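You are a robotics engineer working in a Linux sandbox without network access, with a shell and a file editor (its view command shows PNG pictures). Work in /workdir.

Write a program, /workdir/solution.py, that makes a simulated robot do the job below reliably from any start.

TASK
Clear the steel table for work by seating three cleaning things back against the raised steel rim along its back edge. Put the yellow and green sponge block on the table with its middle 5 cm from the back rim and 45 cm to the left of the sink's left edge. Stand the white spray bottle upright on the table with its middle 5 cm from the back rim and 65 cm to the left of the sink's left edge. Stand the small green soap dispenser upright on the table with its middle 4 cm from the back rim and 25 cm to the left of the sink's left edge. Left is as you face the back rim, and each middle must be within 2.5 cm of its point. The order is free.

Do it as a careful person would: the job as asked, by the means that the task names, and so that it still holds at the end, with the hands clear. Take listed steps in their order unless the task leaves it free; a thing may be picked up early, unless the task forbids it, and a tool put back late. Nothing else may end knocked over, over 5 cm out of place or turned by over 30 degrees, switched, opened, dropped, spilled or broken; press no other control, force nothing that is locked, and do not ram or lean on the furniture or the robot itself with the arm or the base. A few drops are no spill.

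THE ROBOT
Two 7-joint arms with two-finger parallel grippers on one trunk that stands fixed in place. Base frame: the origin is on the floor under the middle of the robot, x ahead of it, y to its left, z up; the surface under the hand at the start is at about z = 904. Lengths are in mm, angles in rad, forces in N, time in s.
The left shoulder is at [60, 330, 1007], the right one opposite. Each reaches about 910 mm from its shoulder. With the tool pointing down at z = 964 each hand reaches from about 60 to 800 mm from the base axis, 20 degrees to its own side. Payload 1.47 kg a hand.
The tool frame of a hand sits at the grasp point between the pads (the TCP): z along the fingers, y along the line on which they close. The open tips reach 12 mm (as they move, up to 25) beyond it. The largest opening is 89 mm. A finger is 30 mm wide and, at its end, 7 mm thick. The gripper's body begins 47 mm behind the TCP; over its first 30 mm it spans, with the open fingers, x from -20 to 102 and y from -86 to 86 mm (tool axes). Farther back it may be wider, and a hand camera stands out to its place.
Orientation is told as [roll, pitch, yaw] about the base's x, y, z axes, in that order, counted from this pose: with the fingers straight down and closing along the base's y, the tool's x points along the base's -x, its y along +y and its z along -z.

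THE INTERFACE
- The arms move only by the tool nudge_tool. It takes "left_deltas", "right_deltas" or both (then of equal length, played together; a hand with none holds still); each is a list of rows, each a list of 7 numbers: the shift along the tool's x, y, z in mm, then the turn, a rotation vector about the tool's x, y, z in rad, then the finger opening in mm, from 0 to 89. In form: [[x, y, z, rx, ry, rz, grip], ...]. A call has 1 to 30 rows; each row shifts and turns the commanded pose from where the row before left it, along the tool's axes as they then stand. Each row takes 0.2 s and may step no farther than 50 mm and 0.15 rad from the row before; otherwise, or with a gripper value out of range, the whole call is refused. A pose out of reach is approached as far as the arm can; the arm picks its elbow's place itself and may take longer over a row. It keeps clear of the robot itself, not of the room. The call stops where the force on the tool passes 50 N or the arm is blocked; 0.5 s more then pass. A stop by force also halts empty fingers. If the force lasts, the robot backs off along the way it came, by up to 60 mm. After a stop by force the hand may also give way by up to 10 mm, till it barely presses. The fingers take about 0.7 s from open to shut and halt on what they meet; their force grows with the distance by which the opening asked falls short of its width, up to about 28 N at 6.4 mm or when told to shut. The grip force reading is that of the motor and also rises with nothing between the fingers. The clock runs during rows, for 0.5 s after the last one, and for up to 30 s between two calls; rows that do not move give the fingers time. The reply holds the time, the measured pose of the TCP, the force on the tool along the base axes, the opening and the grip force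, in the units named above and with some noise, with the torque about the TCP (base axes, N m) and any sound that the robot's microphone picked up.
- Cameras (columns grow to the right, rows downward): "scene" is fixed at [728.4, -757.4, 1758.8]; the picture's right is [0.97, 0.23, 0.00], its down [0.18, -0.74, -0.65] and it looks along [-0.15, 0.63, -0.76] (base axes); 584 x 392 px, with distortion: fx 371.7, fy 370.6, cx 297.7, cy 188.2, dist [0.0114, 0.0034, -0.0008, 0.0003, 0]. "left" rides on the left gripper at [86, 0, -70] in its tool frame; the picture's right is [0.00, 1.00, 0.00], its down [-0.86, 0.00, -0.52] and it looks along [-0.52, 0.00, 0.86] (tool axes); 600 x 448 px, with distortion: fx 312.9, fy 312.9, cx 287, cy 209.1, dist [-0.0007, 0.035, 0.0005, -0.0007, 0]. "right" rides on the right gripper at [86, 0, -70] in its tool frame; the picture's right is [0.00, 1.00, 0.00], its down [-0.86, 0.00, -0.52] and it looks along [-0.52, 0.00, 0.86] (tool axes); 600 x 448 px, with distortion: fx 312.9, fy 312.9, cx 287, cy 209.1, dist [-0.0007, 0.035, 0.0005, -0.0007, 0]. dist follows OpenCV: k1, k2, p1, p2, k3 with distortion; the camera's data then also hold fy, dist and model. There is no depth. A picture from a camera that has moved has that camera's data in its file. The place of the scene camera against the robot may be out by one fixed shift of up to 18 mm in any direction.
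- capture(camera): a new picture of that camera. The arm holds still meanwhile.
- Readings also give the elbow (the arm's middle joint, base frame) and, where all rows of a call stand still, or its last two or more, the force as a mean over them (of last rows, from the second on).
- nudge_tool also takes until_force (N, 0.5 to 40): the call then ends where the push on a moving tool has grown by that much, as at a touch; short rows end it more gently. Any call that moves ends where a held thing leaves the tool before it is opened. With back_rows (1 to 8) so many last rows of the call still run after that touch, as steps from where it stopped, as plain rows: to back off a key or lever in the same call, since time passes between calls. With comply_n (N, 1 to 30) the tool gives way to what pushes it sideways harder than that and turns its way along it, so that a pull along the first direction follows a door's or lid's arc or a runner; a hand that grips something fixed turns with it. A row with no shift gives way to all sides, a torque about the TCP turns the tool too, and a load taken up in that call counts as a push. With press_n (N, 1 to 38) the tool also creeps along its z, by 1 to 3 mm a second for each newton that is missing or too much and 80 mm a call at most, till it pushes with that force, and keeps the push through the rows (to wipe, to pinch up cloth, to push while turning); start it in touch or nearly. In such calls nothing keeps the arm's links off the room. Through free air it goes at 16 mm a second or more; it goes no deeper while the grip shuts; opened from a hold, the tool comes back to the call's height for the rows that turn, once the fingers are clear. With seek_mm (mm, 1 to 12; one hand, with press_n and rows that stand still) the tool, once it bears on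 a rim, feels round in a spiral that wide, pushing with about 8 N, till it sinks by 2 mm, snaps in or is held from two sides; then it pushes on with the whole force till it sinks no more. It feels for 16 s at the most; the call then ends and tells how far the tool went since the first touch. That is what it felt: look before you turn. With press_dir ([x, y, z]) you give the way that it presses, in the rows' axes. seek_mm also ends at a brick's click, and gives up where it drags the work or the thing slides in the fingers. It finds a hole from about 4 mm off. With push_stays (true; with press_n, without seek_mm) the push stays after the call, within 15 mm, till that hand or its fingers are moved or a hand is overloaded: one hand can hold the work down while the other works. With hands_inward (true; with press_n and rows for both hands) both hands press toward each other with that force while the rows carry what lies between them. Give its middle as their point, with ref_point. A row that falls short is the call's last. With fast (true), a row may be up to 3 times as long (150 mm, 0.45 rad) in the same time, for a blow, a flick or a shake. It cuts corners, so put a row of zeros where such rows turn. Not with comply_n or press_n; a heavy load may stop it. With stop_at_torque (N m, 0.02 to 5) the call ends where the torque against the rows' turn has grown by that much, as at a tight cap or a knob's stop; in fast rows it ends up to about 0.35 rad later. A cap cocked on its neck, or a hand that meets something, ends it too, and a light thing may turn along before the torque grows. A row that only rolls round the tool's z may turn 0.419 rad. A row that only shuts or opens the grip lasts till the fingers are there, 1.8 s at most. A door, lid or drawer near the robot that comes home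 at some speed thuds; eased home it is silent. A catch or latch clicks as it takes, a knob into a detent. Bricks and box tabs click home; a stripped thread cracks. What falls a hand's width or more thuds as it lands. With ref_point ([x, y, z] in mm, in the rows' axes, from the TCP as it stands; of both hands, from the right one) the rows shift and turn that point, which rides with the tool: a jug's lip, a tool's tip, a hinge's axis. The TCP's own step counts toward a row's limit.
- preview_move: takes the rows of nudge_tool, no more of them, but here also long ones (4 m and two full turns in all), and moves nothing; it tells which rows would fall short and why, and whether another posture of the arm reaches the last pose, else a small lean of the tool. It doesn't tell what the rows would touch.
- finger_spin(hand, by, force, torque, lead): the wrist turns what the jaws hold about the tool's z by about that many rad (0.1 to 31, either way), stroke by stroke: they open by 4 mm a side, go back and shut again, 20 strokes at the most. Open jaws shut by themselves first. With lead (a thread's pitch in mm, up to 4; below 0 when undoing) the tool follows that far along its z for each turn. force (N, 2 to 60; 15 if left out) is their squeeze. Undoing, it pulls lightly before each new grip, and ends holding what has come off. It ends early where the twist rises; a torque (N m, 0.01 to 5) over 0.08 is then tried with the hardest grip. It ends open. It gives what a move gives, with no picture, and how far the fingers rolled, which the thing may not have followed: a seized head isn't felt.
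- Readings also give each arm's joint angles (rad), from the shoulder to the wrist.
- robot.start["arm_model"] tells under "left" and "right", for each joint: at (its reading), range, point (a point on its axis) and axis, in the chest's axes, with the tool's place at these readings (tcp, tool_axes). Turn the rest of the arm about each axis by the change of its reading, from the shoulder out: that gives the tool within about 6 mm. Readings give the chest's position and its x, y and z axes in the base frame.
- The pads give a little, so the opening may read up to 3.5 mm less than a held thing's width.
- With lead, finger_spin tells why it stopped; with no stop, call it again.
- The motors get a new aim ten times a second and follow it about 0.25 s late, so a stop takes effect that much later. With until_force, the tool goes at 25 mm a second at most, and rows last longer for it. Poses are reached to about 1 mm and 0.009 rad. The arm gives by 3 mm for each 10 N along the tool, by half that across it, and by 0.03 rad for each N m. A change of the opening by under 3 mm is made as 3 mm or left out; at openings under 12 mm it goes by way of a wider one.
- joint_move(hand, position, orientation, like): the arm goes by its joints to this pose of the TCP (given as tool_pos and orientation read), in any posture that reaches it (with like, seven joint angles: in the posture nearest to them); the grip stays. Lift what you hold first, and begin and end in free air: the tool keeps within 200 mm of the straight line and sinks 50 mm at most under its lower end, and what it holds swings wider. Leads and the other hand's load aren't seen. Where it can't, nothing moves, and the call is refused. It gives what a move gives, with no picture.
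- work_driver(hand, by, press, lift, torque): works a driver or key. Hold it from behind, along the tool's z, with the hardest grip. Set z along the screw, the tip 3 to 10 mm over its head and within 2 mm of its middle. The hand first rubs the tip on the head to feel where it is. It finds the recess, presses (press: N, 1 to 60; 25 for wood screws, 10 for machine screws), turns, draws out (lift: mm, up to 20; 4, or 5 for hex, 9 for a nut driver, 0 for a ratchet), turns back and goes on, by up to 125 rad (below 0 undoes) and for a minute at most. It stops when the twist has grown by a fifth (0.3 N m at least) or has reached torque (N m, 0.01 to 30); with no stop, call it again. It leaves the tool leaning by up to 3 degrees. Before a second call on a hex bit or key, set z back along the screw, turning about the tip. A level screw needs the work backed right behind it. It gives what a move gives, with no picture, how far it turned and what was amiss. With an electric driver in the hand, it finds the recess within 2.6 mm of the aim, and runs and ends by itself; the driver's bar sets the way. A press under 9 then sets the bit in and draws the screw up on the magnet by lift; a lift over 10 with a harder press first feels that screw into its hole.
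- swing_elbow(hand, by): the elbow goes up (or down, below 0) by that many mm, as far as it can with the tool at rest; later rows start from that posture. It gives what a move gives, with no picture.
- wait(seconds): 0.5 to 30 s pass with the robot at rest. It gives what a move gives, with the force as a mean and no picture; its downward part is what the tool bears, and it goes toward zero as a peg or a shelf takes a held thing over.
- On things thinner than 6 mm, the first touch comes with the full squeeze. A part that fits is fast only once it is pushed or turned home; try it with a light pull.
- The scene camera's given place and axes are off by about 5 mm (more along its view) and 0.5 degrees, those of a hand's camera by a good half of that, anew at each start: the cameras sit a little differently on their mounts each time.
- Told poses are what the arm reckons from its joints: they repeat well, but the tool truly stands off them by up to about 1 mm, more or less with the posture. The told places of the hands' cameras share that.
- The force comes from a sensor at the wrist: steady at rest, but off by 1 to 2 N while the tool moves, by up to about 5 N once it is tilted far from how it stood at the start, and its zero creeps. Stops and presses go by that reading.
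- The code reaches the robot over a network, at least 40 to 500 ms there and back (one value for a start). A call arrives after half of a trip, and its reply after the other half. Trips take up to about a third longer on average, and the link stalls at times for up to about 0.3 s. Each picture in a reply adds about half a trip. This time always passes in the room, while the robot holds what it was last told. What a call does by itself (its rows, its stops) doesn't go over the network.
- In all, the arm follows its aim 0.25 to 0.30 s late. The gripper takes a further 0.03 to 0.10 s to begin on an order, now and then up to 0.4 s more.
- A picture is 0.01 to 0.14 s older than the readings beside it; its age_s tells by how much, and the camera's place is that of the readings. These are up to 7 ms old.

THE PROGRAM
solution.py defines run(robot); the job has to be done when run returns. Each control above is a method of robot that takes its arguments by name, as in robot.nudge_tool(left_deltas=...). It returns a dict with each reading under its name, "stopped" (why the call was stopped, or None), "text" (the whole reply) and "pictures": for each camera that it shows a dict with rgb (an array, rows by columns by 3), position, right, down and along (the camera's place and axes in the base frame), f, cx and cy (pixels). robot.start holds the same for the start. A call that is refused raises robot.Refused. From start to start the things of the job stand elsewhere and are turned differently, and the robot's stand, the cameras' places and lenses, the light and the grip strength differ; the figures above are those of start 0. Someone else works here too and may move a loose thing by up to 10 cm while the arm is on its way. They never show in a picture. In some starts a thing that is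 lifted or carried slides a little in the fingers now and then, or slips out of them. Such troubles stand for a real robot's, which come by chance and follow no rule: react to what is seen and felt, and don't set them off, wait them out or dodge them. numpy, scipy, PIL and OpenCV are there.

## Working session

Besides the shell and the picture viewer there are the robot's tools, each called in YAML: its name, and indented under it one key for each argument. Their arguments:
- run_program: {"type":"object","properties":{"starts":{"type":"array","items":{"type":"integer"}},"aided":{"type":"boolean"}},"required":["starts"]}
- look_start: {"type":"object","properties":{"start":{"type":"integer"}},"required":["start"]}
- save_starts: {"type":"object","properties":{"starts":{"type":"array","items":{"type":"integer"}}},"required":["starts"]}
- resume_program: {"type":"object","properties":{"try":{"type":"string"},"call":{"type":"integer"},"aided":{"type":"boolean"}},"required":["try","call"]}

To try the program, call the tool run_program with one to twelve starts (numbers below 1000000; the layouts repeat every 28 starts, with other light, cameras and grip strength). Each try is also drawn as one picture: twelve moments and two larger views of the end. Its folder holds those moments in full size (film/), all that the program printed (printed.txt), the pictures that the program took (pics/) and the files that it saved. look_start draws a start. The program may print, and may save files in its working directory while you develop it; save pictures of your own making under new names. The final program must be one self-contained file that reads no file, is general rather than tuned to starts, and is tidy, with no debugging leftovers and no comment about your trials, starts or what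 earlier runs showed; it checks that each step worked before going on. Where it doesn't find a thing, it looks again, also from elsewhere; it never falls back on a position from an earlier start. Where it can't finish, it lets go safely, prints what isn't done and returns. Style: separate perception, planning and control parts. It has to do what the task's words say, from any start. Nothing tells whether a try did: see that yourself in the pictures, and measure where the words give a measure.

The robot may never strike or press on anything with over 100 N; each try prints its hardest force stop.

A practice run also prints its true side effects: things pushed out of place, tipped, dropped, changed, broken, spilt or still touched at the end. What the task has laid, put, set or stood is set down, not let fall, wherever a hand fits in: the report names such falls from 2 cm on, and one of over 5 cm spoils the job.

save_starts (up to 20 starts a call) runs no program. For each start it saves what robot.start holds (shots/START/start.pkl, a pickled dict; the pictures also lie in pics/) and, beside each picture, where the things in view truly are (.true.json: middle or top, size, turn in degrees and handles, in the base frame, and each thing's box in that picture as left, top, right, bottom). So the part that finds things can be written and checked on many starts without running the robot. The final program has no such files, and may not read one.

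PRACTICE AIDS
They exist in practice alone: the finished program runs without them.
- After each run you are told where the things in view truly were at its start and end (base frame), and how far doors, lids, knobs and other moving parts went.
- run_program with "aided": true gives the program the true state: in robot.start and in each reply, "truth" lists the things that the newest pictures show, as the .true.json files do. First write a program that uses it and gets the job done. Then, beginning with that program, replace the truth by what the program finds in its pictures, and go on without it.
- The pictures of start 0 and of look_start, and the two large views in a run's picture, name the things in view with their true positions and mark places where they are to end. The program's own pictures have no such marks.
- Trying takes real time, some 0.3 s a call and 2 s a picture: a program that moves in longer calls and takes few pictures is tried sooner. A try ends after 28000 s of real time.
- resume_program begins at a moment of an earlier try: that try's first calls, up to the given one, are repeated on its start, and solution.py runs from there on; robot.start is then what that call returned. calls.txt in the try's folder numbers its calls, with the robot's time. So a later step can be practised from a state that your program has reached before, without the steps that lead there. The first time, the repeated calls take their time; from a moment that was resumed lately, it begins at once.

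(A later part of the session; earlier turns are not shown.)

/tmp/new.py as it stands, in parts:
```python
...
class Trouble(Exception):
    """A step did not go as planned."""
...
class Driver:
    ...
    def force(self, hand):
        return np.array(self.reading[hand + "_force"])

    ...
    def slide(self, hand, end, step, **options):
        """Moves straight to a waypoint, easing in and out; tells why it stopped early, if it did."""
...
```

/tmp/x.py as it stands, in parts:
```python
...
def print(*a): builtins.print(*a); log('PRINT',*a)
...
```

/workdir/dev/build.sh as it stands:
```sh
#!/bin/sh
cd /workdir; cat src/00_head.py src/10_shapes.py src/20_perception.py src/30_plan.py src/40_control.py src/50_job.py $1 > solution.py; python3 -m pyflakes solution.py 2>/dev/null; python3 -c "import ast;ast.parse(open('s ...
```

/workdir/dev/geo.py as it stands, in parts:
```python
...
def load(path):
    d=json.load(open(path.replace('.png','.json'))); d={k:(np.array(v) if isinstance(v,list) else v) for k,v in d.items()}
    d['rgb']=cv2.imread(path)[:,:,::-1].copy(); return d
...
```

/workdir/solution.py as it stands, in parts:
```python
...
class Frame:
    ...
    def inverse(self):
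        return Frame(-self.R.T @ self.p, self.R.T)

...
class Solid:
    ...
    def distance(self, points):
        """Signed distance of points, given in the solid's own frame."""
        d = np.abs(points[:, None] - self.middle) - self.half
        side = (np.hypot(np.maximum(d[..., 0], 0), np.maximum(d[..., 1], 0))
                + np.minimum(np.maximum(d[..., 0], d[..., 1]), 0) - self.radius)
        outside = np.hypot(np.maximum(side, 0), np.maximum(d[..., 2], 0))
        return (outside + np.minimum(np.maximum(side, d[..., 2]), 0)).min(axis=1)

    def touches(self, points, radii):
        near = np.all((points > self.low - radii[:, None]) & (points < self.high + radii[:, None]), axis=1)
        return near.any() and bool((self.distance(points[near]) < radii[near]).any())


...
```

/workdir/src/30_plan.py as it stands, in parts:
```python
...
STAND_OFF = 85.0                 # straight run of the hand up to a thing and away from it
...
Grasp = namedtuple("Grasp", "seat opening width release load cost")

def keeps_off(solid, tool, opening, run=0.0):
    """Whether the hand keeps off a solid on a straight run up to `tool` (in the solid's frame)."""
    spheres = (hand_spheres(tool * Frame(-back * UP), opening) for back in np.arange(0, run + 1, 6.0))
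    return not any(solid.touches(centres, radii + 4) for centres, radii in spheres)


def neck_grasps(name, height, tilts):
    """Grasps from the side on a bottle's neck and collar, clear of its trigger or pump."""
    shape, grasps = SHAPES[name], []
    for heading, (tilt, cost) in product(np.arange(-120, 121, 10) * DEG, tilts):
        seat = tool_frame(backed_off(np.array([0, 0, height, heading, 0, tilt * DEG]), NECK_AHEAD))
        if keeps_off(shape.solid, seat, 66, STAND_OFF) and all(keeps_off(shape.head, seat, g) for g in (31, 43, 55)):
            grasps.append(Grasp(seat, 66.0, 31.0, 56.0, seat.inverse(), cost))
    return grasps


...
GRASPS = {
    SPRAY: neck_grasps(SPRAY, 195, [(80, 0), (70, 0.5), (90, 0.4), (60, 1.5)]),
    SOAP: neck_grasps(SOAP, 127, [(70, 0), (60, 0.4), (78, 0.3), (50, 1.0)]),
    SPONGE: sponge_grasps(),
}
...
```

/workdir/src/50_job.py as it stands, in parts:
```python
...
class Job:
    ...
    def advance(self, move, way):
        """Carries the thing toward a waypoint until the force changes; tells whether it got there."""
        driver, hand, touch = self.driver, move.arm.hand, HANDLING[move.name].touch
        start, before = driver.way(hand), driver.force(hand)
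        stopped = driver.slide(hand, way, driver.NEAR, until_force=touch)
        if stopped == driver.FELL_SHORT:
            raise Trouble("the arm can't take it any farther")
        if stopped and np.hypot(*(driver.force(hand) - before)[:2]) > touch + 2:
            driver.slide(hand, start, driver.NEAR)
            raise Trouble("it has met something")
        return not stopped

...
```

```bash
cd /workdir && python3 - <<'EOF'
p='src/30_plan.py'; s=open(p).read()
def rep(a,b,n=1):
    global s
    assert s.count(a)==n,(a,s.count(a)); s=s.replace(a,b)
rep('''def keeps_off(solid, tool, opening, run=0.0):
    """Whether the hand keeps off a solid on a straight run up to `tool` (in the solid's frame)."""''','''def clearance(solid, tool, opening, run=0.0):
    """How far the hand keeps off a solid on a straight run up to `tool` (in the solid's frame)."""''')
rep('''    return not any(solid.touches(centres, radii + 4) for centres, radii in spheres)
''','''    return min((solid.distance(centres) - radii).min() for centres, radii in spheres)
''')
rep('''clear of its trigger or pump."""''','''clear of its trigger or pump; tight ones cost more."""''')
rep('''        if keeps_off(shape.solid, seat, 66, STAND_OFF) and all(keeps_off(shape.head, seat, g) for g in (31, 43, 55)):
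            grasps.append(Grasp(seat, 66.0, 31.0, 56.0, seat.inverse(), cost))
''','''        room = min(clearance(shape.solid, seat, 66, STAND_OFF), *(clearance(shape.head, seat, g) for g in (31, 43, 55)))
        if room > 4:
            grasps.append(Grasp(seat, 66.0, 31.0, 56.0, seat.inverse(), cost + max(9 - room, 0) / 3))
''')
open(p,'w').write(s)
EOF
dev/build.sh; awk 'length>120' solution.py; cat dev/tplan.py; python3 -c "
import time; t=time.time()
from solution import *
print(time.time()-t,{k:len(v) for k,v in GRASPS.items()})"; cd dev; python3 -c "
import time; t=time.time()
from solution_v2 import *
print(time.time()-t,{k:len(v) for k,v in GRASPS.items()})"
```

```text
1584 solution.py
import sys,time,json,pickle
exec(''.join(open(f'src/{n}.py').read() for n in ('00_head','10_shapes','30_plan')))
np.set_printoptions(precision=2,suppress=True,linewidth=200)
def truth_world(s):
    d=pickle.load(open(f'shots/{s}/start.pkl','rb')); t={}
    for c in ['scene','left','right']:
        for x in json.load(open(f'shots/{s}/pics/000_{c}.true.json'))['things']: t[x['name']]=x
    arms={h:Arm(h,d) for h in HANDS}; w=World(arms)
    T=t['steel table top']['top']; w.bench=on_table(T[0]+340,T[1]-470)
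    for n in SHAPES:
        c=t[n]['centre']; w.things[n]=on_table(c[0],c[1]-3*(n==SPRAY),np.pi/2)
    w.litter=[(T[0]+220,T[1]+410,37,30)]
    if 'red jar lid' in t: w.litter.append((*t['red jar lid']['centre'][:2],27,7))
    w.postures={h:a.home_posture() for h,a in arms.items()}
    return w
def displace(w,seed):
    rng=np.random.default_rng(seed); n=list(SHAPES)[seed%3]
    while True:
        a=rng.uniform(0,2*np.pi); r=rng.uniform(50,100); P=w.things[n]
        Q=on_table(P.p[0]+r*np.cos(a),P.p[1]+r*np.sin(a),P.yaw+rng.uniform(-25,25)*DEG); b=w.bench.inward(Q.p)
        if -630<b[0]<-55 and b[1]>55 and Planner(w).is_free(n,Q): return w.with_thing(n,Q)
def solve(w,verbose=True,label=''):
    n=0; out=[]; T=time.time()
    while n<8:
        pending=[k for k in SHAPES if w.miss(k)>18]
        if not pending: break
        t0=time.time(); m=plan_move(w,pending); n+=1
        if m is None:
            out.append('FAIL %s'%[(k[:3],w.things[k].p[:2].round().tolist(),round(w.things[k].yaw/DEG)) for k in pending]); break
        w=w.with_thing(m.name,m.target); ms=w.miss(m.name)
        out.append('%s%s%s%s%s'%(m.name[:3],m.arm.hand[0].upper(),'*' if ms>18 else round(ms),'^' if m.carry[0][2]-m.seat[2]>40 else '','(c%.0f)'%m.grasp.cost if m.grasp.cost>2 else ''))
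        if verbose: print('  ',m.name[:6],m.arm.hand[0],'seat',m.seat[:3].round(),np.degrees(m.seat[3:]).round(),'place',m.place[:3].round(),np.degrees(m.place[3:4]).round(),'yaw',round(np.degrees(m.target.yaw)),'via',len(m.reach),len(m.carry),'lift',round(m.carry[0][2]-m.seat[2]),'miss %.0f'%ms,'cost %.1f'%m.grasp.cost,'t %.1f'%(time.time()-t0))
    print(label,*out,'%.0fs'%(time.time()-T),flush=True)
if __name__=='__main__':
    for a in sys.argv[1:]:
        s,*k=map(int,a.split(':')); w=truth_world(s)
        solve(displace(w,k[0]+3*s) if k else w,len(sys.argv)==2,a)
0.5866785049438477 {'spray bottle': 37, 'soap dispenser': 82, 'sponge': 216}
0.39722704887390137 {'spray bottle': 37, 'soap dispenser': 82, 'sponge': 216}
```

```bash
cd /workdir && export OMP_NUM_THREADS=1 && (timeout 560 python3 dev/tplan.py $(seq 0 13) > /tmp/a.txt & timeout 560 python3 dev/tplan.py $(seq 14 27) > /tmp/b.txt; wait); cat /tmp/a.txt /tmp/b.txt
```

```text
0 sprL0 soaR0 spoR7 0s
1 soaR0 spoR7 sprR3 6s
2 sprL0 soaR0^ spoL7(c4) 11s
3 sprL0 soaR0 spoR9 0s
4 sprL0 soaR0 spoR7 0s
5 sprL0 soaR0 spoR7 1s
6 sprL0 spoL7 soaR0 5s
7 sprL0 soaR0 spoL7 0s
8 sprR0 soaR0 spoR7 0s
9 soaR0 spoR7 sprR0 8s
10 sprL0 soaR0 spoR7 0s
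11 sprL0 soaR0 spoR7 0s
12 sprL1 soaR4 spoR7 0s
13 sprL0 soaR0 spoL7 0s
14 sprL1 spoL7 soaL0 6s
15 sprL1 soaR0 spoR7 2s
16 sprL0 soaR1 spoR7 0s
17 sprL0 soaR0 spoR7 0s
18 sprR0 soaR0 spoR7 1s
19 sprL3 soaL0 spoL7 1s
20 sprL0 soaR4 spoL7 1s
21 sprL0 soaR4 spoR7 1s
22 sprL0 soaR1 spoR7 1s
23 sprL0 soaR0 spoR7 1s
24 sprL0 soaR0 spoR7 0s
25 sprL0 soaR5 spoL7 2s
26 soaR1 spoL9 sprL0 7s
27 sprL0 soaR0 spoR7 0s
```

run_program:
  starts: [158,159,160,161,162,163,164,165,166,167,168,169]

```text
start 158: the program ran to its end; ended at 389 s after 213 calls; force stops 0; side effects: none; picture: runs/046_start158/film.png
truly, at the start (base frame, mm): sponge middle [442.0, -176.0, 920.0]; steel table top top [540.0, -70.0, 904.0], turned -90.0 degrees; spray bottle middle [396.0, 72.0, 1039.0], turned -90.0 degrees; soap dispenser middle [592.0, -298.0, 972.0], turned -90.0 degrees; spray bottle trigger middle [396.0, 109.0, 1129.0], turned to -0.0 degrees (shut 0.0, open 20.0); soap dispenser pump middle [592.0, -288.0, 1062.0], slid to -0.0 (shut 0.0, open 13.0); red jar lid middle [384.0, 250.0, 907.0], turned -90.0 degrees
truly, at the end (base frame, mm): sponge middle [821.0, -92.0, 920.0]; steel table top top [540.0, -70.0, 904.0], turned -90.0 degrees; spray bottle middle [826.0, 105.0, 1039.0], turned -89.0 degrees; soap dispenser middle [839.0, -294.0, 972.0], turned -92.0 degrees
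truly, parts that move: spray bottle trigger turns from 0 (shut) to 20 (open) degrees: -0 at the start, -0 to -0 on the way, -0 at the end; soap dispenser pump slides from 0 (shut) to 13 (open) mm: -0 at the start, -0 to -0 on the way, -0 at the end; tap spout turns from 0 (shut) to 140 (open) degrees: 0 at the start, 0 to 0 on the way, 0 at the end

start 159: the program ran to its end; ended at 385 s after 220 calls; force stops 0; side effects: none; picture: runs/046_start159/film.png
truly, at the start (base frame, mm): sponge middle [220.0, 163.0, 920.0]; steel table top top [490.0, 330.0, 904.0], turned -90.0 degrees; spray bottle middle [281.0, 571.0, 1039.0], turned -90.0 degrees; soap dispenser middle [354.0, 80.0, 972.0], turned -90.0 degrees; soap dispenser pump middle [354.0, 90.0, 1062.0], slid to -0.0 (shut 0.0, open 13.0); spray bottle trigger middle [281.0, 608.0, 1129.0], turned to -0.0 degrees (shut 0.0, open 20.0); red jar lid middle [398.0, 512.0, 907.0], turned -90.0 degrees
truly, at the end (base frame, mm): sponge middle [776.0, 311.0, 920.0]; steel table top top [490.0, 330.0, 904.0], turned -90.0 degrees; spray bottle middle [779.0, 509.0, 1039.0], turned -142.0 degrees; soap dispenser middle [794.0, 110.0, 972.0], turned -91.0 degrees; tap spout middle [632.0, -364.0, 1200.0], turned to 0.0 degrees (shut 0.0, open 140.0); soap bottle cap middle [445.0, -580.0, 1156.0], turned -78.0 degrees; soap bottle flip lid middle [452.0, -615.0, 1165.0], turned to 152.0 degrees (shut 0.0, open 165.0)
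truly, parts that move: soap dispenser pump slides from 0 (shut) to 13 (open) mm: -0 at the start, -0 to -0 on the way, -0 at the end; spray bottle trigger turns from 0 (shut) to 20 (open) degrees: -0 at the start, -0 to -0 on the way, -0 at the end; tap spout turns from 0 (shut) to 140 (open) degrees: 0 at the start, 0 to 0 on the way, 0 at the end; soap bottle flip lid turns from 0 (shut) to 165 (open) degrees: 152 at the start, 152 to 152 on the way, 152 at the end; can opener head slides from 0 (shut) to 100 (open) mm: -0 at the start, -0 to -0 on the way, -0 at the end; can opener crank turns from 0 (shut) to 360 (open) degrees: 0 at the start, 0 to 0 on the way, 0 at the end; tap lever turns from 0 (shut) to 42 (open) degrees: 0 at the start, 0 to 0 on the way, 0 at the end

start 160: the program ran to its end; ended at 396 s after 198 calls; force stops 0; side effects: none; picture: runs/046_start160/film.png
truly, at the start (base frame, mm): sponge middle [227.0, 142.0, 920.0]; steel table top top [490.0, 130.0, 904.0], turned -90.0 degrees; spray bottle middle [466.0, 172.0, 1039.0], turned -90.0 degrees; soap dispenser middle [325.0, -63.0, 972.0], turned -90.0 degrees; spray bottle trigger middle [466.0, 209.0, 1129.0], turned to -0.0 degrees (shut 0.0, open 20.0); soap dispenser pump middle [325.0, -53.0, 1062.0], slid to -0.0 (shut 0.0, open 13.0); red jar lid middle [329.0, 450.0, 907.0], turned -90.0 degrees
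truly, at the end (base frame, mm): sponge middle [771.0, 106.0, 920.0]; steel table top top [490.0, 130.0, 904.0], turned -90.0 degrees; spray bottle middle [781.0, 306.0, 1039.0], turned -88.0 degrees; soap dispenser middle [788.0, -94.0, 972.0], turned -132.0 degrees; tap spout middle [632.0, -564.0, 1200.0], turned to 0.0 degrees (shut 0.0, open 140.0)
truly, parts that move: spray bottle trigger turns from 0 (shut) to 20 (open) degrees: -0 at the start, -0 to -0 on the way, -0 at the end; soap dispenser pump slides from 0 (shut) to 13 (open) mm: -0 at the start, -0 to -0 on the way, -0 at the end; tap spout turns from 0 (shut) to 140 (open) degrees: 0 at the start, 0 to 0 on the way, 0 at the end

start 161: the program ran to its end; ended at 351 s after 185 calls; force stops 0; side effects: none; picture: runs/046_start161/film.png
truly, at the start (base frame, mm): sponge middle [601.0, -54.0, 920.0]; steel table top top [490.0, -70.0, 904.0], turned -90.0 degrees; spray bottle middle [576.0, 369.0, 1039.0], turned -90.0 degrees; soap dispenser middle [367.0, -80.0, 972.0], turned -90.0 degrees; soap dispenser pump middle [367.0, -70.0, 1062.0], slid to -0.0 (shut 0.0, open 13.0); spray bottle trigger middle [576.0, 405.0, 1129.0], turned to -0.0 degrees (shut 0.0, open 20.0)
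truly, at the end (base frame, mm): sponge middle [771.0, -87.0, 920.0]; steel table top top [490.0, -70.0, 904.0], turned -90.0 degrees; spray bottle middle [781.0, 112.0, 1039.0], turned -90.0 degrees; soap dispenser middle [787.0, -288.0, 972.0], turned -130.0 degrees
truly, parts that move: soap dispenser pump slides from 0 (shut) to 13 (open) mm: -0 at the start, -0 to -0 on the way, -0 at the end; spray bottle trigger turns from 0 (shut) to 20 (open) degrees: -0 at the start, -0 to -0 on the way, -0 at the end; tea box lid turns from 0 (shut) to 105 (open) degrees: 2.9 at the start, 2.9 to 2.9 on the way, 2.9 at the end; tap spout turns from 0 (shut) to 140 (open) degrees: 0 at the start, 0 to 0 on the way, 0 at the end

start 162: the program ran to its end; ended at 412 s after 198 calls; force stops 0; side effects: none; picture: runs/046_start162/film.png
truly, at the start (base frame, mm): sponge middle [428.0, -172.0, 920.0]; steel table top top [590.0, -70.0, 904.0], turned -90.0 degrees; spray bottle middle [493.0, 76.0, 1039.0], turned -90.0 degrees; soap dispenser middle [522.0, -216.0, 972.0], turned -90.0 degrees; spray bottle trigger middle [493.0, 113.0, 1129.0], turned to -0.0 degrees (shut 0.0, open 20.0); soap dispenser pump middle [522.0, -206.0, 1062.0], slid to -0.0 (shut 0.0, open 13.0); red jar lid middle [304.0, 250.0, 907.0], turned -90.0 degrees
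truly, at the end (base frame, mm): sponge middle [870.0, -86.0, 920.0]; steel table top top [590.0, -70.0, 904.0], turned -90.0 degrees; spray bottle middle [875.0, 110.0, 1039.0], turned -120.0 degrees; soap dispenser middle [886.0, -288.0, 972.0], turned -120.0 degrees
truly, parts that move: spray bottle trigger turns from 0 (shut) to 20 (open) degrees: -0 at the start, -0 to -0 on the way, -0 at the end; soap dispenser pump slides from 0 (shut) to 13 (open) mm: -0 at the start, -0 to -0 on the way, -0 at the end

start 163: the program ran to its end; ended at 449 s after 214 calls; force stops 0; side effects: none; picture: runs/046_start163/film.png
truly, at the start (base frame, mm): sponge middle [316.0, 136.0, 920.0]; steel table top top [490.0, -70.0, 904.0], turned -90.0 degrees; spray bottle middle [499.0, 350.0, 1039.0], turned -90.0 degrees; soap dispenser middle [291.0, -182.0, 972.0], turned -90.0 degrees; soap dispenser pump middle [291.0, -172.0, 1062.0], slid to -0.0 (shut 0.0, open 13.0); spray bottle trigger middle [499.0, 386.0, 1129.0], turned to -0.0 degrees (shut 0.0, open 20.0); red jar lid middle [398.0, 285.0, 907.0], turned -90.0 degrees
truly, at the end (base frame, mm): sponge middle [769.0, -86.0, 920.0]; steel table top top [490.0, -70.0, 904.0], turned -90.0 degrees; spray bottle middle [777.0, 113.0, 1039.0], turned -109.0 degrees; soap dispenser middle [786.0, -286.0, 972.0], turned 90.0 degrees
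truly, parts that move: soap dispenser pump slides from 0 (shut) to 13 (open) mm: -0 at the start, -0 to -0 on the way, -0 at the end; spray bottle trigger turns from 0 (shut) to 20 (open) degrees: -0 at the start, -0 to -0 on the way, -0 at the end; tea box lid turns from 0 (shut) to 105 (open) degrees: 2.9 at the start, 2.9 to 2.9 on the way, 2.9 at the end; can opener head slides from 0 (shut) to 100 (open) mm: -0 at the start, -0 to -0 on the way, -0 at the end

start 164: the program ran to its end; ended at 302 s after 179 calls; force stops 0; side effects: none; picture: runs/046_start164/film.png
truly, at the start (base frame, mm): sponge middle [442.0, -296.0, 920.0]; steel table top top [490.0, -70.0, 904.0], turned -90.0 degrees; spray bottle middle [618.0, -37.0, 1039.0], turned -90.0 degrees; soap dispenser middle [703.0, -259.0, 972.0], turned -90.0 degrees; spray bottle trigger middle [618.0, 0.0, 1129.0], turned to -0.0 degrees (shut 0.0, open 20.0); red jar lid middle [446.0, 250.0, 907.0], turned -90.0 degrees; soap dispenser pump middle [703.0, -249.0, 1062.0], slid to -0.0 (shut 0.0, open 13.0)
truly, at the end (base frame, mm): sponge middle [774.0, -88.0, 920.0]; steel table top top [490.0, -70.0, 904.0], turned -90.0 degrees; spray bottle middle [780.0, 112.0, 1039.0], turned -90.0 degrees; soap dispenser middle [790.0, -290.0, 972.0], turned -90.0 degrees
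truly, parts that move: spray bottle trigger turns from 0 (shut) to 20 (open) degrees: -0 at the start, -0 to -0 on the way, -0 at the end; soap dispenser pump slides from 0 (shut) to 13 (open) mm: -0 at the start, -0 to -0 on the way, -0 at the end; tap spout turns from 0 (shut) to 140 (open) degrees: 0 at the start, 0 to 0 on the way, 0 at the end

start 165: the program ran to its end; ended at 349 s after 186 calls; force stops 0; side effects: none; picture: runs/046_start165/film.png
truly, at the start (base frame, mm): sponge middle [598.0, -69.0, 920.0]; steel table top top [540.0, 80.0, 904.0], turned -90.0 degrees; spray bottle middle [677.0, 110.0, 1039.0], turned -90.0 degrees; soap dispenser middle [322.0, -75.0, 972.0], turned -90.0 degrees; soap dispenser pump middle [322.0, -65.0, 1062.0], slid to -0.0 (shut 0.0, open 13.0); spray bottle trigger middle [677.0, 147.0, 1129.0], turned to -0.0 degrees (shut 0.0, open 20.0); red jar lid middle [448.0, 349.0, 907.0], turned -90.0 degrees
truly, at the end (base frame, mm): sponge middle [821.0, 62.0, 920.0]; steel table top top [540.0, 80.0, 904.0], turned -90.0 degrees; spray bottle middle [827.0, 259.0, 1039.0], turned -92.0 degrees; soap dispenser middle [831.0, -138.0, 972.0], turned -146.0 degrees
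truly, parts that move: soap dispenser pump slides from 0 (shut) to 13 (open) mm: -0 at the start, -0 to -0 on the way, -0 at the end; spray bottle trigger turns from 0 (shut) to 20 (open) degrees: -0 at the start, -0 to -0 on the way, -0 at the end; tap spout turns from 0 (shut) to 140 (open) degrees: 0 at the start, 0 to 0 on the way, 0 at the end

start 166: the program ran to its end; ended at 562 s after 275 calls; force stops 0; side effects: none; picture: runs/046_start166/film.png
truly, at the start (base frame, mm): sponge middle [558.0, 37.0, 920.0]; steel table top top [490.0, -20.0, 904.0], turned -90.0 degrees; spray bottle middle [449.0, -57.0, 1039.0], turned -90.0 degrees; soap dispenser middle [425.0, -209.0, 972.0], turned -90.0 degrees; spray bottle trigger middle [449.0, -21.0, 1129.0], turned to -0.0 degrees (shut 0.0, open 20.0); soap dispenser pump middle [425.0, -199.0, 1062.0], slid to -0.0 (shut 0.0, open 13.0); red jar lid middle [333.0, 300.0, 907.0], turned -90.0 degrees
truly, at the end (base frame, mm): sponge middle [774.0, -39.0, 920.0]; steel table top top [490.0, -20.0, 904.0], turned -90.0 degrees; spray bottle middle [780.0, 158.0, 1039.0], turned -91.0 degrees; soap dispenser middle [791.0, -241.0, 972.0], turned -112.0 degrees
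truly, parts that move: spray bottle trigger turns from 0 (shut) to 20 (open) degrees: -0 at the start, -0 to -0 on the way, -0 at the end; soap dispenser pump slides from 0 (shut) to 13 (open) mm: -0 at the start, -0 to -0 on the way, -0 at the end; tap spout turns from 0 (shut) to 140 (open) degrees: 0 at the start, 0 to 0 on the way, 0 at the end
Starting over with the spray bottle: the arm can't take it any farther.

start 167: the program ran to its end; ended at 359 s after 193 calls; force stops 0; side effects: none; picture: runs/046_start167/film.png
truly, at the start (base frame, mm): sponge middle [311.0, 182.0, 920.0]; steel table top top [490.0, -70.0, 904.0], turned -90.0 degrees; spray bottle middle [546.0, 222.0, 1039.0], turned -90.0 degrees; soap dispenser middle [314.0, -401.0, 972.0], turned -90.0 degrees; spray bottle trigger middle [546.0, 259.0, 1129.0], turned to -0.0 degrees (shut 0.0, open 20.0); soap dispenser pump middle [314.0, -391.0, 1062.0], slid to -0.0 (shut 0.0, open 13.0); red jar lid middle [398.0, 369.0, 907.0], turned -90.0 degrees
truly, at the end (base frame, mm): sponge middle [773.0, -93.0, 920.0]; steel table top top [490.0, -70.0, 904.0], turned -90.0 degrees; spray bottle middle [780.0, 105.0, 1039.0], turned -100.0 degrees; soap dispenser middle [790.0, -293.0, 972.0], turned -90.0 degrees
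truly, parts that move: spray bottle trigger turns from 0 (shut) to 20 (open) degrees: -0 at the start, -0 to -0 on the way, -0 at the end; soap dispenser pump slides from 0 (shut) to 13 (open) mm: -0 at the start, -0 to -0 on the way, -0 at the end; tap lever turns from 0 (shut) to 42 (open) degrees: 0 at the start, 0 to 0 on the way, 0 at the end; tap spout turns from 0 (shut) to 140 (open) degrees: 0 at the start, 0 to 0 on the way, 0 at the end; tap temperature knob turns from 0 (shut) to 90 (open) degrees: -0 at the start, -0 to -0 on the way, -0 at the end; can opener head slides from 0 (shut) to 100 (open) mm: -0 at the start, -0 to -0 on the way, -0 at the end; can opener crank turns from 0 (shut) to 360 (open) degrees: 0 at the start, 0 to 0 on the way, 0 at the end

start 168: the program ran to its end; ended at 334 s after 184 calls; force stops 0; side effects: none; picture: runs/046_start168/film.png
truly, at the start (base frame, mm): sponge middle [615.0, -109.0, 920.0]; steel table top top [540.0, -20.0, 904.0], turned -90.0 degrees; spray bottle middle [506.0, 178.0, 1039.0], turned -90.0 degrees; soap dispenser middle [461.0, -301.0, 972.0], turned -90.0 degrees; spray bottle trigger middle [506.0, 214.0, 1129.0], turned to -0.0 degrees (shut 0.0, open 20.0); soap dispenser pump middle [461.0, -291.0, 1062.0], slid to -0.0 (shut 0.0, open 13.0); red jar lid middle [640.0, 300.0, 907.0], turned -90.0 degrees
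truly, at the end (base frame, mm): sponge middle [822.0, -39.0, 920.0]; steel table top top [540.0, -20.0, 904.0], turned -90.0 degrees; spray bottle middle [828.0, 161.0, 1039.0], turned -102.0 degrees; soap dispenser middle [839.0, -241.0, 972.0], turned -107.0 degrees
truly, parts that move: spray bottle trigger turns from 0 (shut) to 20 (open) degrees: -0 at the start, -0 to -0 on the way, -0 at the end; soap dispenser pump slides from 0 (shut) to 13 (open) mm: -0 at the start, -0 to -0 on the way, -0 at the end; tap spout turns from 0 (shut) to 140 (open) degrees: 0 at the start, 0 to 0 on the way, 0 at the end

start 169: the program ran to its end; ended at 420 s after 232 calls; force stops 0; side effects: none; picture: runs/046_start169/film.png
truly, at the start (base frame, mm): sponge middle [355.0, 91.0, 920.0]; steel table top top [490.0, 30.0, 904.0], turned -90.0 degrees; spray bottle middle [202.0, 270.0, 1039.0], turned -90.0 degrees; soap dispenser middle [233.0, -33.0, 972.0], turned -90.0 degrees; soap dispenser pump middle [233.0, -23.0, 1062.0], slid to -0.0 (shut 0.0, open 13.0); spray bottle trigger middle [202.0, 307.0, 1129.0], turned to -0.0 degrees (shut 0.0, open 20.0); red jar lid middle [398.0, 418.0, 907.0], turned -90.0 degrees
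truly, at the end (base frame, mm): sponge middle [772.0, 9.0, 920.0]; steel table top top [490.0, 30.0, 904.0], turned -90.0 degrees; spray bottle middle [773.0, 204.0, 1039.0], turned -145.0 degrees; soap dispenser middle [790.0, -189.0, 972.0], turned 96.0 degrees
truly, parts that move: soap dispenser pump slides from 0 (shut) to 13 (open) mm: -0 at the start, -0 to -0 on the way, -0 at the end; spray bottle trigger turns from 0 (shut) to 20 (open) degrees: -0 at the start, -0 to -0 on the way, -0 at the end; tap spout turns from 0 (shut) to 140 (open) degrees: 0 at the start, 0 to 0 on the way, 0 at the end; tap lever turns from 0 (shut) to 42 (open) degrees: 0 at the start, 0 to 0 on the way, 0 at the end; can opener head slides from 0 (shut) to 100 (open) mm: -0 at the start, -0 to -0 on the way, -0 at the end; can opener crank turns from 0 (shut) to 360 (open) degrees: 0 at the start, 0 to 0 on the way, 0 at the end
```

View /workdir/runs/046_start166/film.png

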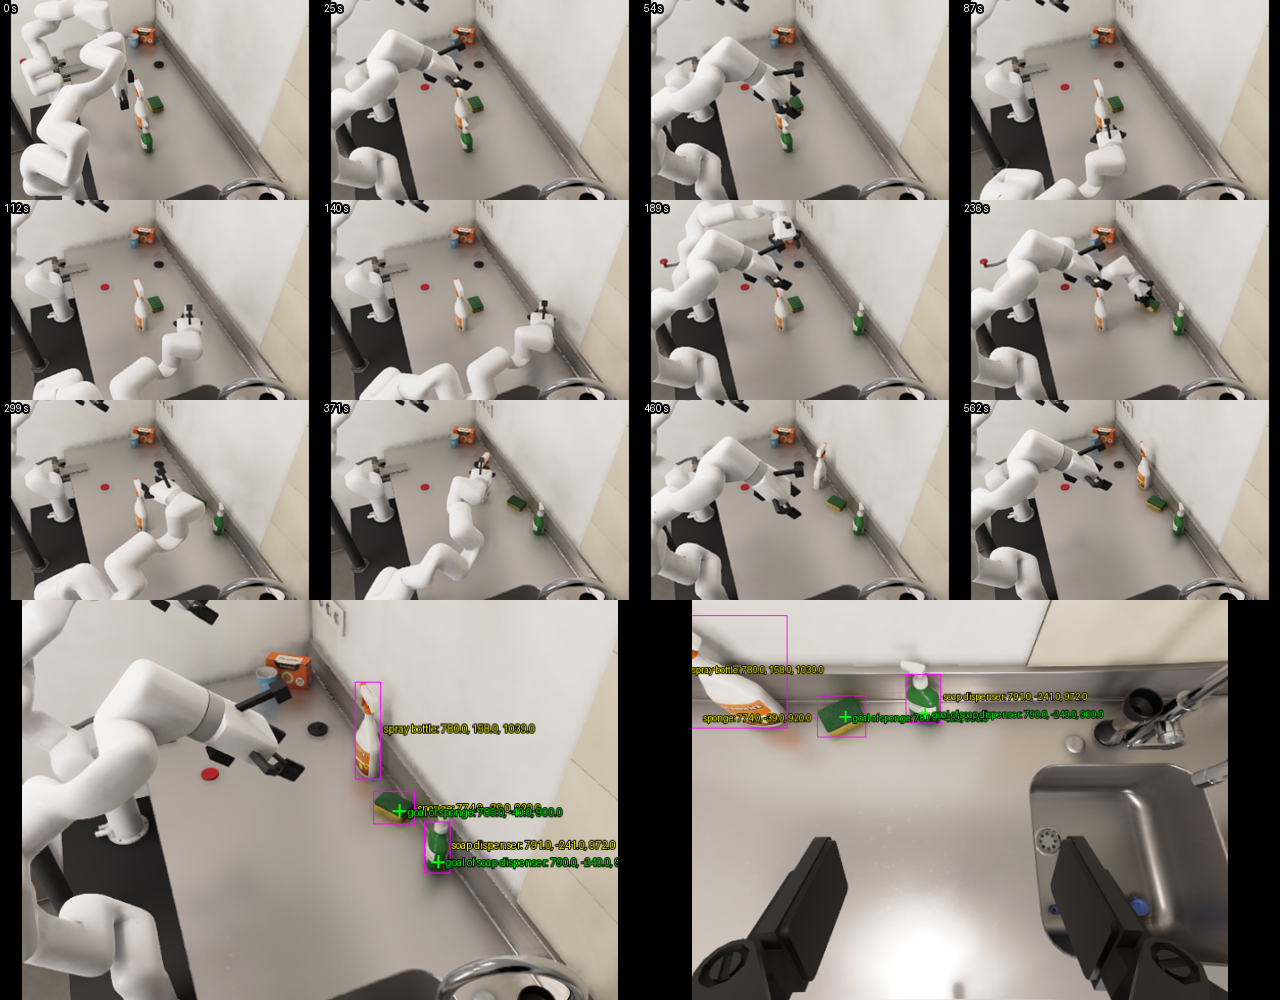

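```bash
cd /workdir && for d in runs/046_*; do echo "$(basename $d) $(awk '{printf "%s", substr($4,1,1)}' $d/calls.txt | cut -c27-)"; done; ls runs/046_start166/pics | grep png | tr '\n' ' '; python3 - <<'EOF'
import json,glob,numpy as np
for f in sorted(glob.glob('/workdir/runs/046_start166/pics/*.json')):
    j=json.load(open(f)); print(f.split('/')[-1][:-5], np.round(j['position']), np.round(j['along'],2), np.round(j['right'],2))
EOF
```

```text
046_start158 jncncncncncwncncwwwwwnnnnwnwnwnwnwcncwncncwwwncwwwncwwwncwwwncwwwncwwwncwwwwwwnnnnnwnncnnnjccncncncncncwncncwncwncwncwncwwnnnnwncncnnnjccncncncncncncwncncwncwncwncwncwncwncwwnnnnwnncnnjcc
046_start159 njncncncncncwncncwwwncwwwncwwwncwwwncwwwncwwwncwwwncwwwncwwwwwwnnnnwnncnnnjccncncncncncncwncncwncwncwncwncwncwncwwnnnnwncncnnnjccncncncncncncwncncwncwncwncwncwncwncwncwncwncwncwncwwnnnnwnncnnjcc
046_start160 jncncncncncncwncncwwwncwwwncwwwncwwwncwwwncwwwwwwnnnnwnncnnnjccncncncncncwncncwncwncwncwncwncwncwncwwnnnnwncncnnnjccncncncncncncwncncwncwncwncwncwncwncwncwncwwnnnnwnncnnjcc
046_start161 ncncncncncncwncncwwwncwwwncwwwncwwwncwwwncwwwwwwnnnnwnncnnnjccncncncncncwncncwncwncwncwncwncwncwncwwnnnnwncncnnnjccncncncncncncwncncwncwncwncwncwwnnnnwnncnnjcc
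046_start162 njncncncncncncwncncwwwncwwwncwwwncwwwncwwwncwwwncwwwwwwnnnnwnncnnnjccncncncncncwncncwncwncwncwncwncwncwwnnnnwncncnnnjccncncncncncncwncncwncwncwncwncwncwncwncwwnnnnwnncnnjcc
046_start163 jncncncncncncwncncwwwncwwwncwwwncwwwncwwwncwwwncwwwncwwwwwwnnnnwnncnnjccncncncncncwncncwncwncwncwncwncwncwncwncwncwwnnnnwnwncncncnnnjccncncncncncncwncncwncwncwncwncwncwncwncwwnnnnwnncnnjcc
046_start164 jncncncncncwncncwwwncwwwncwwwncwwwncwwwwwwnnnnwnncnnnjccncncncncncwncncwncwncwwnnnnwncncnnnjccncncncncncncwncncwncwncwncwncwncwncwncwncwncwwnnnnwnncnnjcc
046_start165 ncncncncncwncncwwwncwwwncwwwncwwwncwwwwwwnnnnwnncnnnjccncncncncncwncncwncwncwncwncwncwncwncwncwncwwnnnnnwncncnnnjccncncncncncncwncncwncwncwncwncwwnnnnwnncnnnjcc
046_start166 jncncncncncwncncwncwncwncwncwncwncwwnnnnwncncnnnjccncnjncnjncncncncncncwncncwncwncwncwncwwnnnnwnncnnjccncnjncnjncncncncncwncncwwwncwwwncwwwncwwwncwwwncwwwncwwwncwwwnwwwnnnnnwnncnnnjccncnjncnjncnjncnjncncncncncwncncwwwncwwwncwwwncwwwwwwnnnnwnncnnnjcc
046_start167 jncncncncncncwncncwwwncwwwncwwwncwwwncwwwwwwnnnnwnncnnnjccncncncncncwncncwncwncwncwncwncwncwncwwnnnnwncncnnnjccncncncncncncwncncwncwncwncwncwncwncwncwncwwnnnnwnncnnjcc
046_start168 jncncncncncncwncncwwwncwwcwncwwwncwwwncwwwncwwwwwwnnnnwnncnnnjccncncncncncwncncwncwncwncwncwncwncwwnnnnwncncnnnjccncncncncncncwncncwncwncwncwncwwnnnnwnncnnjcc
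046_start169 jncncncncncwncncwncwncwncwncwncwncwncwncwncwncwwnnnnnnwncncnnnjccncnjncnjncncncncncncwncncwncwncwncwncwncwncwwnnnwnncnnnjccncnjncnjncncncncncwncncwwwncwwwncwwwncwwwncwwwncwwwncwwwncwwwncwwwwwwnnnnwnncnnnjcc
000_left.png 000_right.png 000_scene.png 006_left.png 012_right.png 013_left.png 015_right.png 017_left.png 022_right.png 028_left.png 033_right.png 038_right.png 041_right.png 044_right.png 046_right.png 049_right.png 052_right.png 055_right.png 059_right.png 063_right.png 067_right.png 071_right.png 074_right.png 078_right.png 090_right.png 092_right.png 098_left.png 099_right.png 102_left.png 107_right.png 112_left.png 114_left.png 116_left.png 119_left.png 121_left.png 124_left.png 127_left.png 129_left.png 133_left.png 136_left.png 139_left.png 143_left.png 155_left.png 159_left.png 160_right.png 163_left.png 167_right.png 172_right.png 174_right.png 176_right.png 178_right.png 181_right.png 184_right.png 186_right.png 191_right.png 197_right.png 202_right.png 208_right.png 213_right.png 219_right.png 224_right.png 242_right.png 247_left.png 248_right.png 251_left.png 255_right.png 259_left.png 264_right.png 268_left.png 270_left.png 272_left.png 275_left.png 277_left.png 280_left.png 282_left.png 287_left.png 293_left.png 298_left.png 313_left.png 318_left.png 319_right.png 000_left [ 278.  142. 1278.] [ 0.52  0.   -0.86] [-0.  1.  0.]
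000_right [ 250. -200. 1321.] [ 0.52  0.   -0.86] [-0.  1. -0.]
000_scene [ 189. -996. 2007.] [ 0.26  0.68 -0.68] [ 0.94 -0.35  0.  ]
006_left [ 405.  297. 1526.] [ 0.29  0.   -0.96] [-0. -1. -0.]
012_right [ 406. -297. 1527.] [ 0.29  0.   -0.96] [ 0. -1.  0.]
013_left [ 405.  297. 1526.] [ 0.29  0.   -0.96] [-0. -1. -0.]
015_right [ 406. -297. 1527.] [ 0.29  0.   -0.96] [ 0. -1.  0.]
017_left [ 328.  267. 1514.] [ 0.14 -0.38 -0.91] [-0.94 -0.34  0.  ]
022_right [ 328. -267. 1516.] [ 0.14  0.38 -0.91] [ 0.94 -0.35  0.  ]
028_left [ 324.  353. 1515.] [ 0.23  0.33 -0.91] [ 0.82 -0.57  0.  ]
033_right [ 417. -426. 1516.] [ 0.18 -0.06 -0.98] [-0.34 -0.94 -0.  ]
038_right [ 408. -334. 1351.] [ 0.09  0.62 -0.78] [ 0.99 -0.15 -0.  ]
041_right [ 408. -333. 1261.] [ 0.09  0.62 -0.78] [ 0.99 -0.14 -0.  ]
044_right [ 408. -334. 1170.] [ 0.09  0.62 -0.78] [ 0.99 -0.15  0.  ]
046_right [ 412. -292. 1155.] [ 0.09  0.62 -0.78] [ 0.99 -0.15 -0.  ]
049_right [ 419. -254. 1142.] [ 0.09  0.63 -0.77] [ 0.99 -0.15  0.  ]
052_right [ 418. -254. 1142.] [ 0.1   0.63 -0.77] [ 0.99 -0.15  0.  ]
055_right [ 419. -254. 1168.] [ 0.09  0.62 -0.78] [ 0.99 -0.15  0.  ]
059_right [ 480. -260. 1167.] [ 0.13  0.61 -0.78] [ 0.98 -0.22 -0.  ]
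063_right [ 541. -266. 1167.] [ 0.19  0.6  -0.78] [ 0.96 -0.3  -0.  ]
067_right [ 602. -270. 1167.] [ 0.23  0.58 -0.78] [ 0.93 -0.36  0.  ]
071_right [ 663. -276. 1167.] [ 0.28  0.57 -0.78] [ 0.9  -0.44 -0.  ]
074_right [ 725. -280. 1167.] [ 0.31  0.55 -0.78] [ 0.87 -0.5  -0.  ]
078_right [ 770. -280. 1167.] [ 0.31  0.54 -0.78] [ 0.87 -0.5  -0.  ]
090_right [ 769. -279. 1142.] [ 0.31  0.54 -0.78] [ 0.87 -0.5   0.  ]
092_right [ 730. -348. 1171.] [ 0.31  0.54 -0.78] [ 0.87 -0.5  -0.  ]
098_left [ 406.  297. 1525.] [ 0.29 -0.   -0.96] [ 0. -1.  0.]
099_right [ 406. -297. 1526.] [ 0.29 -0.   -0.96] [-0. -1.  0.]
102_left [ 327.  267. 1515.] [ 0.14 -0.38 -0.92] [-0.94 -0.35  0.  ]
107_right [ 327. -268. 1516.] [ 0.14  0.38 -0.91] [ 0.94 -0.34  0.  ]
112_left [ 558.  102. 1354.] [-0.   -0.29 -0.96] [-1.  0. -0.]
114_left [ 559.  102. 1271.] [-0.01 -0.29 -0.96] [-1.   -0.01  0.01]
116_left [ 560.  101. 1187.] [ 0.   -0.28 -0.96] [-1.  0. -0.]
119_left [ 560.  101. 1103.] [-0.   -0.29 -0.96] [-1. -0.  0.]
121_left [ 556.   65. 1073.] [ 0.01 -0.29 -0.96] [-1.   -0.   -0.01]
124_left [ 559.   36. 1045.] [-0.   -0.29 -0.96] [-1. -0.  0.]
127_left [ 558.   37. 1048.] [ 0.   -0.29 -0.96] [-1. -0. -0.]
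129_left [ 558.   34. 1061.] [-0.01 -0.29 -0.96] [-1.    0.    0.01]
133_left [ 614.   10. 1063.] [ 0.06 -0.29 -0.96] [-0.98 -0.18 -0.01]
136_left [ 672.  -16. 1063.] [ 0.1  -0.27 -0.96] [-0.94 -0.34  0.  ]
139_left [ 728.  -41. 1063.] [ 0.15 -0.25 -0.96] [-0.87 -0.5  -0.  ]
143_left [ 774.  -40. 1064.] [ 0.14 -0.25 -0.96] [-0.87 -0.5   0.  ]
155_left [ 743.   14. 1103.] [ 0.15 -0.25 -0.96] [-0.87 -0.5   0.  ]
159_left [ 406.  296. 1526.] [ 0.29  0.   -0.96] [-0. -1. -0.]
160_right [ 406. -298. 1527.] [ 0.29  0.   -0.96] [ 0. -1. -0.]
163_left [ 327.  268. 1515.] [ 0.14 -0.38 -0.91] [-0.94 -0.35  0.01]
167_right [ 328. -268. 1516.] [ 0.14  0.38 -0.91] [ 0.94 -0.34 -0.  ]
172_right [ 496. -202. 1341.] [-0.24  0.71 -0.66] [ 0.95  0.31 -0.  ]
174_right [ 498. -202. 1279.] [-0.24  0.71 -0.66] [ 0.95  0.32 -0.  ]
176_right [ 497. -202. 1215.] [-0.24  0.71 -0.66] [ 0.95  0.31 -0.  ]
178_right [ 481. -157. 1206.] [-0.24  0.72 -0.66] [0.95 0.32 0.  ]
181_right [ 468. -119. 1199.] [-0.24  0.72 -0.66] [0.95 0.32 0.  ]
184_right [ 469. -119. 1199.] [-0.24  0.72 -0.66] [0.95 0.32 0.  ]
186_right [ 468. -119. 1227.] [-0.24  0.71 -0.66] [0.95 0.32 0.  ]
191_right [ 447. -124. 1227.] [ 0.08  0.75 -0.66] [ 1.  -0.1  0. ]
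197_right [ 427. -118. 1228.] [ 0.38  0.65 -0.66] [ 0.87 -0.5  -0.  ]
202_right [ 482.  -74. 1228.] [ 0.38  0.65 -0.66] [ 0.87 -0.5  -0.  ]
208_right [ 535.  -30. 1227.] [ 0.38  0.65 -0.66] [ 0.87 -0.5   0.01]
213_right [ 591.   14. 1228.] [ 0.37  0.65 -0.66] [ 0.87 -0.5  -0.  ]
219_right [ 645.   58. 1227.] [ 0.37  0.65 -0.66] [ 0.87 -0.5  -0.  ]
224_right [ 700.  102. 1229.] [ 0.38  0.65 -0.66] [ 0.87 -0.5   0.  ]
242_right [ 686.   29. 1214.] [ 0.37  0.65 -0.66] [ 0.87 -0.5  -0.01]
247_left [ 405.  297. 1526.] [ 0.29 -0.   -0.96] [-0. -1.  0.]
248_right [ 406. -298. 1526.] [ 0.29  0.   -0.96] [-0. -1. -0.]
251_left [ 327.  267. 1515.] [ 0.14 -0.38 -0.91] [-0.94 -0.35  0.  ]
255_right [ 327. -267. 1517.] [ 0.14  0.38 -0.92] [ 0.94 -0.34  0.  ]
259_left [ 324.  353. 1516.] [ 0.24  0.33 -0.91] [ 0.82 -0.57  0.  ]
264_right [ 417. -426. 1514.] [ 0.18 -0.06 -0.98] [-0.34 -0.94 -0.  ]
268_left [ 612.  176. 1342.] [ 0.75 -0.11 -0.65] [-0.14 -0.99  0.  ]
270_left [ 612.  178. 1276.] [ 0.74 -0.1  -0.66] [-0.14 -0.99 -0.  ]
272_left [ 613.  177. 1213.] [ 0.74 -0.11 -0.66] [-0.14 -0.99 -0.  ]
275_left [ 655.  168. 1206.] [ 0.75 -0.1  -0.66] [-0.13 -0.99 -0.  ]
277_left [ 693.  163. 1198.] [ 0.75 -0.1  -0.65] [-0.14 -0.99  0.  ]
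280_left [ 693.  163. 1198.] [ 0.75 -0.1  -0.65] [-0.13 -0.99  0.  ]
282_left [ 694.  162. 1226.] [ 0.74 -0.1  -0.66] [-0.14 -0.99 -0.  ]
287_left [ 686.  137. 1226.] [ 0.73  0.2  -0.66] [ 0.27 -0.96 -0.  ]
293_left [ 688.  115. 1226.] [ 0.58  0.49 -0.65] [ 0.65 -0.76  0.  ]
298_left [ 732.  115. 1228.] [ 0.58  0.48 -0.66] [ 0.64 -0.76  0.  ]
313_left [ 668.   60. 1212.] [ 0.58  0.49 -0.66] [ 0.64 -0.76  0.  ]
318_left [ 406.  297. 1525.] [ 0.29  0.   -0.96] [ 0. -1.  0.]
319_right [ 406. -297. 1526.] [ 0.29 -0.   -0.96] [-0. -1.  0.]
```

```bash
cd /workdir && python3 - <<'EOF'
s=''.join(l.split()[3][0] for l in open('runs/046_start166/calls.txt'))
i=s.find('wwwnwwwnnnnn'); print(i+4); print(''.join(open('runs/046_start166/calls.txt').readlines()[i-2:i+14]))
EOF
cp solution.py dev/solution_v3.py; cat > solution.py <<'EOF'
def run(robot):
    r = robot.start
    print(r["text"])
    print(r["arm_model"]["right"]["range"] if "arm_model" in r else "")
    import numpy as np
    from scipy.spatial.transform import Rotation
    R = Rotation.from_euler("xyz", r["right_orientation"]).as_matrix() @ np.diag([-1.0, 1, -1])
    d = (R.T @ np.array([5.0, 0, 0])).tolist()
    print(robot.preview_move(right_deltas=[d + [0, 0, 0, 0]] * 8)["text"])
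EOF
```

```text
191
186 384.6 s nudge_tool
187 385.0 s capture
188 386.9 s wait
189 388.3 s wait
190 389.7 s wait
191 392.0 s nudge_tool
192 393.4 s wait
193 394.9 s wait
194 396.2 s wait
195 400.6 s nudge_tool
196 403.4 s nudge_tool
197 405.8 s nudge_tool
198 407.2 s nudge_tool
199 409.4 s nudge_tool
200 410.7 s wait
201 413.1 s nudge_tool
```

resume_program:
  try: "046_start166"
  call: 191

```text
start 166: the program ran to its end; ended at 393 s after 1 calls; force stops 0; side effects: spray is still touched; picture: runs/047_start166/film.png
truly, at the start (base frame, mm): sponge middle [558.0, 37.0, 920.0]; steel table top top [490.0, -20.0, 904.0], turned -90.0 degrees; spray bottle middle [449.0, -57.0, 1039.0], turned -90.0 degrees; soap dispenser middle [425.0, -209.0, 972.0], turned -90.0 degrees; spray bottle trigger middle [449.0, -21.0, 1129.0], turned to -0.0 degrees (shut 0.0, open 20.0); soap dispenser pump middle [425.0, -199.0, 1062.0], slid to -0.0 (shut 0.0, open 13.0); red jar lid middle [333.0, 300.0, 907.0], turned -90.0 degrees
truly, at the end (base frame, mm): sponge middle [774.0, -39.0, 920.0]; steel table top top [490.0, -20.0, 904.0], turned -90.0 degrees; spray bottle middle [759.0, 156.0, 1064.0], turned -139.0 degrees; soap dispenser middle [791.0, -241.0, 972.0], turned -112.0 degrees; spray bottle trigger middle [786.0, 180.0, 1155.0], turned to -0.0 degrees (shut 0.0, open 20.0); sink plug middle [711.0, 387.0, 918.0], turned -90.0 degrees; soap dispenser pump middle [794.0, -232.0, 1062.0], slid to -0.0 (shut 0.0, open 13.0)
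truly, parts that move: spray bottle trigger turns from 0 (shut) to 20 (open) degrees: -0 at the start, -0 to -0 on the way, -0 at the end; soap dispenser pump slides from 0 (shut) to 13 (open) mm: -0 at the start, -0 to -0 on the way, -0 at the end; tap spout turns from 0 (shut) to 140 (open) degrees: 0 at the start, 0 to 0 on the way, 0 at the end; tap lever turns from 0 (shut) to 42 (open) degrees: 0 at the start, 0 to 0 on the way, 0 at the end
clock: 392.0
left_tool_pos: [400.3, 297.4, 1413.9]
left_orientation: [0.003, 0.838, -3.141]
left_force: [0.3, 0.0, -0.2]
left_moment: [0.04, -0.05, -0.07]
left_opening: 88.8
left_finger_force: 0.0
left_joint angles: [-0.019, -0.66, 0.073, 1.649, 0.005, 1.312, 0.058]
left_elbow: [-77.8, 323.0, 1271.0]
right_tool_pos: [752.6, 147.9, 1128.7]
right_orientation: [-0.003, 1.4, -2.096]
right_force: [-0.5, 0.3, -7.8]
right_moment: [-0.08, 0.02, -0.12]
right_opening: 32.4
right_finger_force: 21.9
right_joint angles: [3.058, -1.285, -1.74, 1.089, -0.833, 0.171, -0.412]
right_elbow: [347.2, -301.9, 1081.0]
right hand out of reach, approached as far as the arm can: row 5 (row 5: joint 1 at its end (1 is at the shoulder); short by 4.0 mm and 0.0 rad)
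right joints allow a turn about the tool's z of: [3.491, -2.793]
chest position: [0.0, 0.0, 1007.0]
chest axes: [[1.0, 0.0, -0.0002], [0.0, 1.0, 0.0], [0.0002, 0.0, 1.0]]
[[-3.05433, 3.05433], [-2.02458, 2.05949], [-3.05433, 3.05433], [-0.05236, 3.15905], [-3.05433, 3.05433], [-1.65806, 3.10669], [-3.05433, 3.05433]]
right hand would fall short: row 1, 2, 3, 4, 5, 6, 7, 8 (row 1: joint 1 at its end (1 is at the shoulder); short by 4.0 mm and 0.0 rad; another posture of the arm reaches the last pose)
```

```bash
cd /workdir && python3 - <<'EOF'
p='src/50_job.py'; s=open(p).read()
a='''        if stopped == driver.FELL_SHORT:
            raise Trouble("the arm can't take it any farther")
        if stopped and np.hypot(*(driver.force(hand) - before)[:2]) > touch + 2:
            driver.slide(hand, start, driver.NEAR)
            raise Trouble("it has met something")
'''
b='''        met = stopped and np.hypot(*(driver.force(hand) - before)[:2]) > touch + 2
        if met or stopped == driver.FELL_SHORT:
            driver.slide(hand, start, driver.NEAR)
            raise Trouble("it has met something" if met else "the arm can't take it any farther")
'''
assert s.count(a)==1; open(p,'w').write(s.replace(a,b))
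EOF
dev/build.sh; awk 'length>120' solution.py; cp solution.py dev/solution_v4.py
```

```text
1583 solution.py
```

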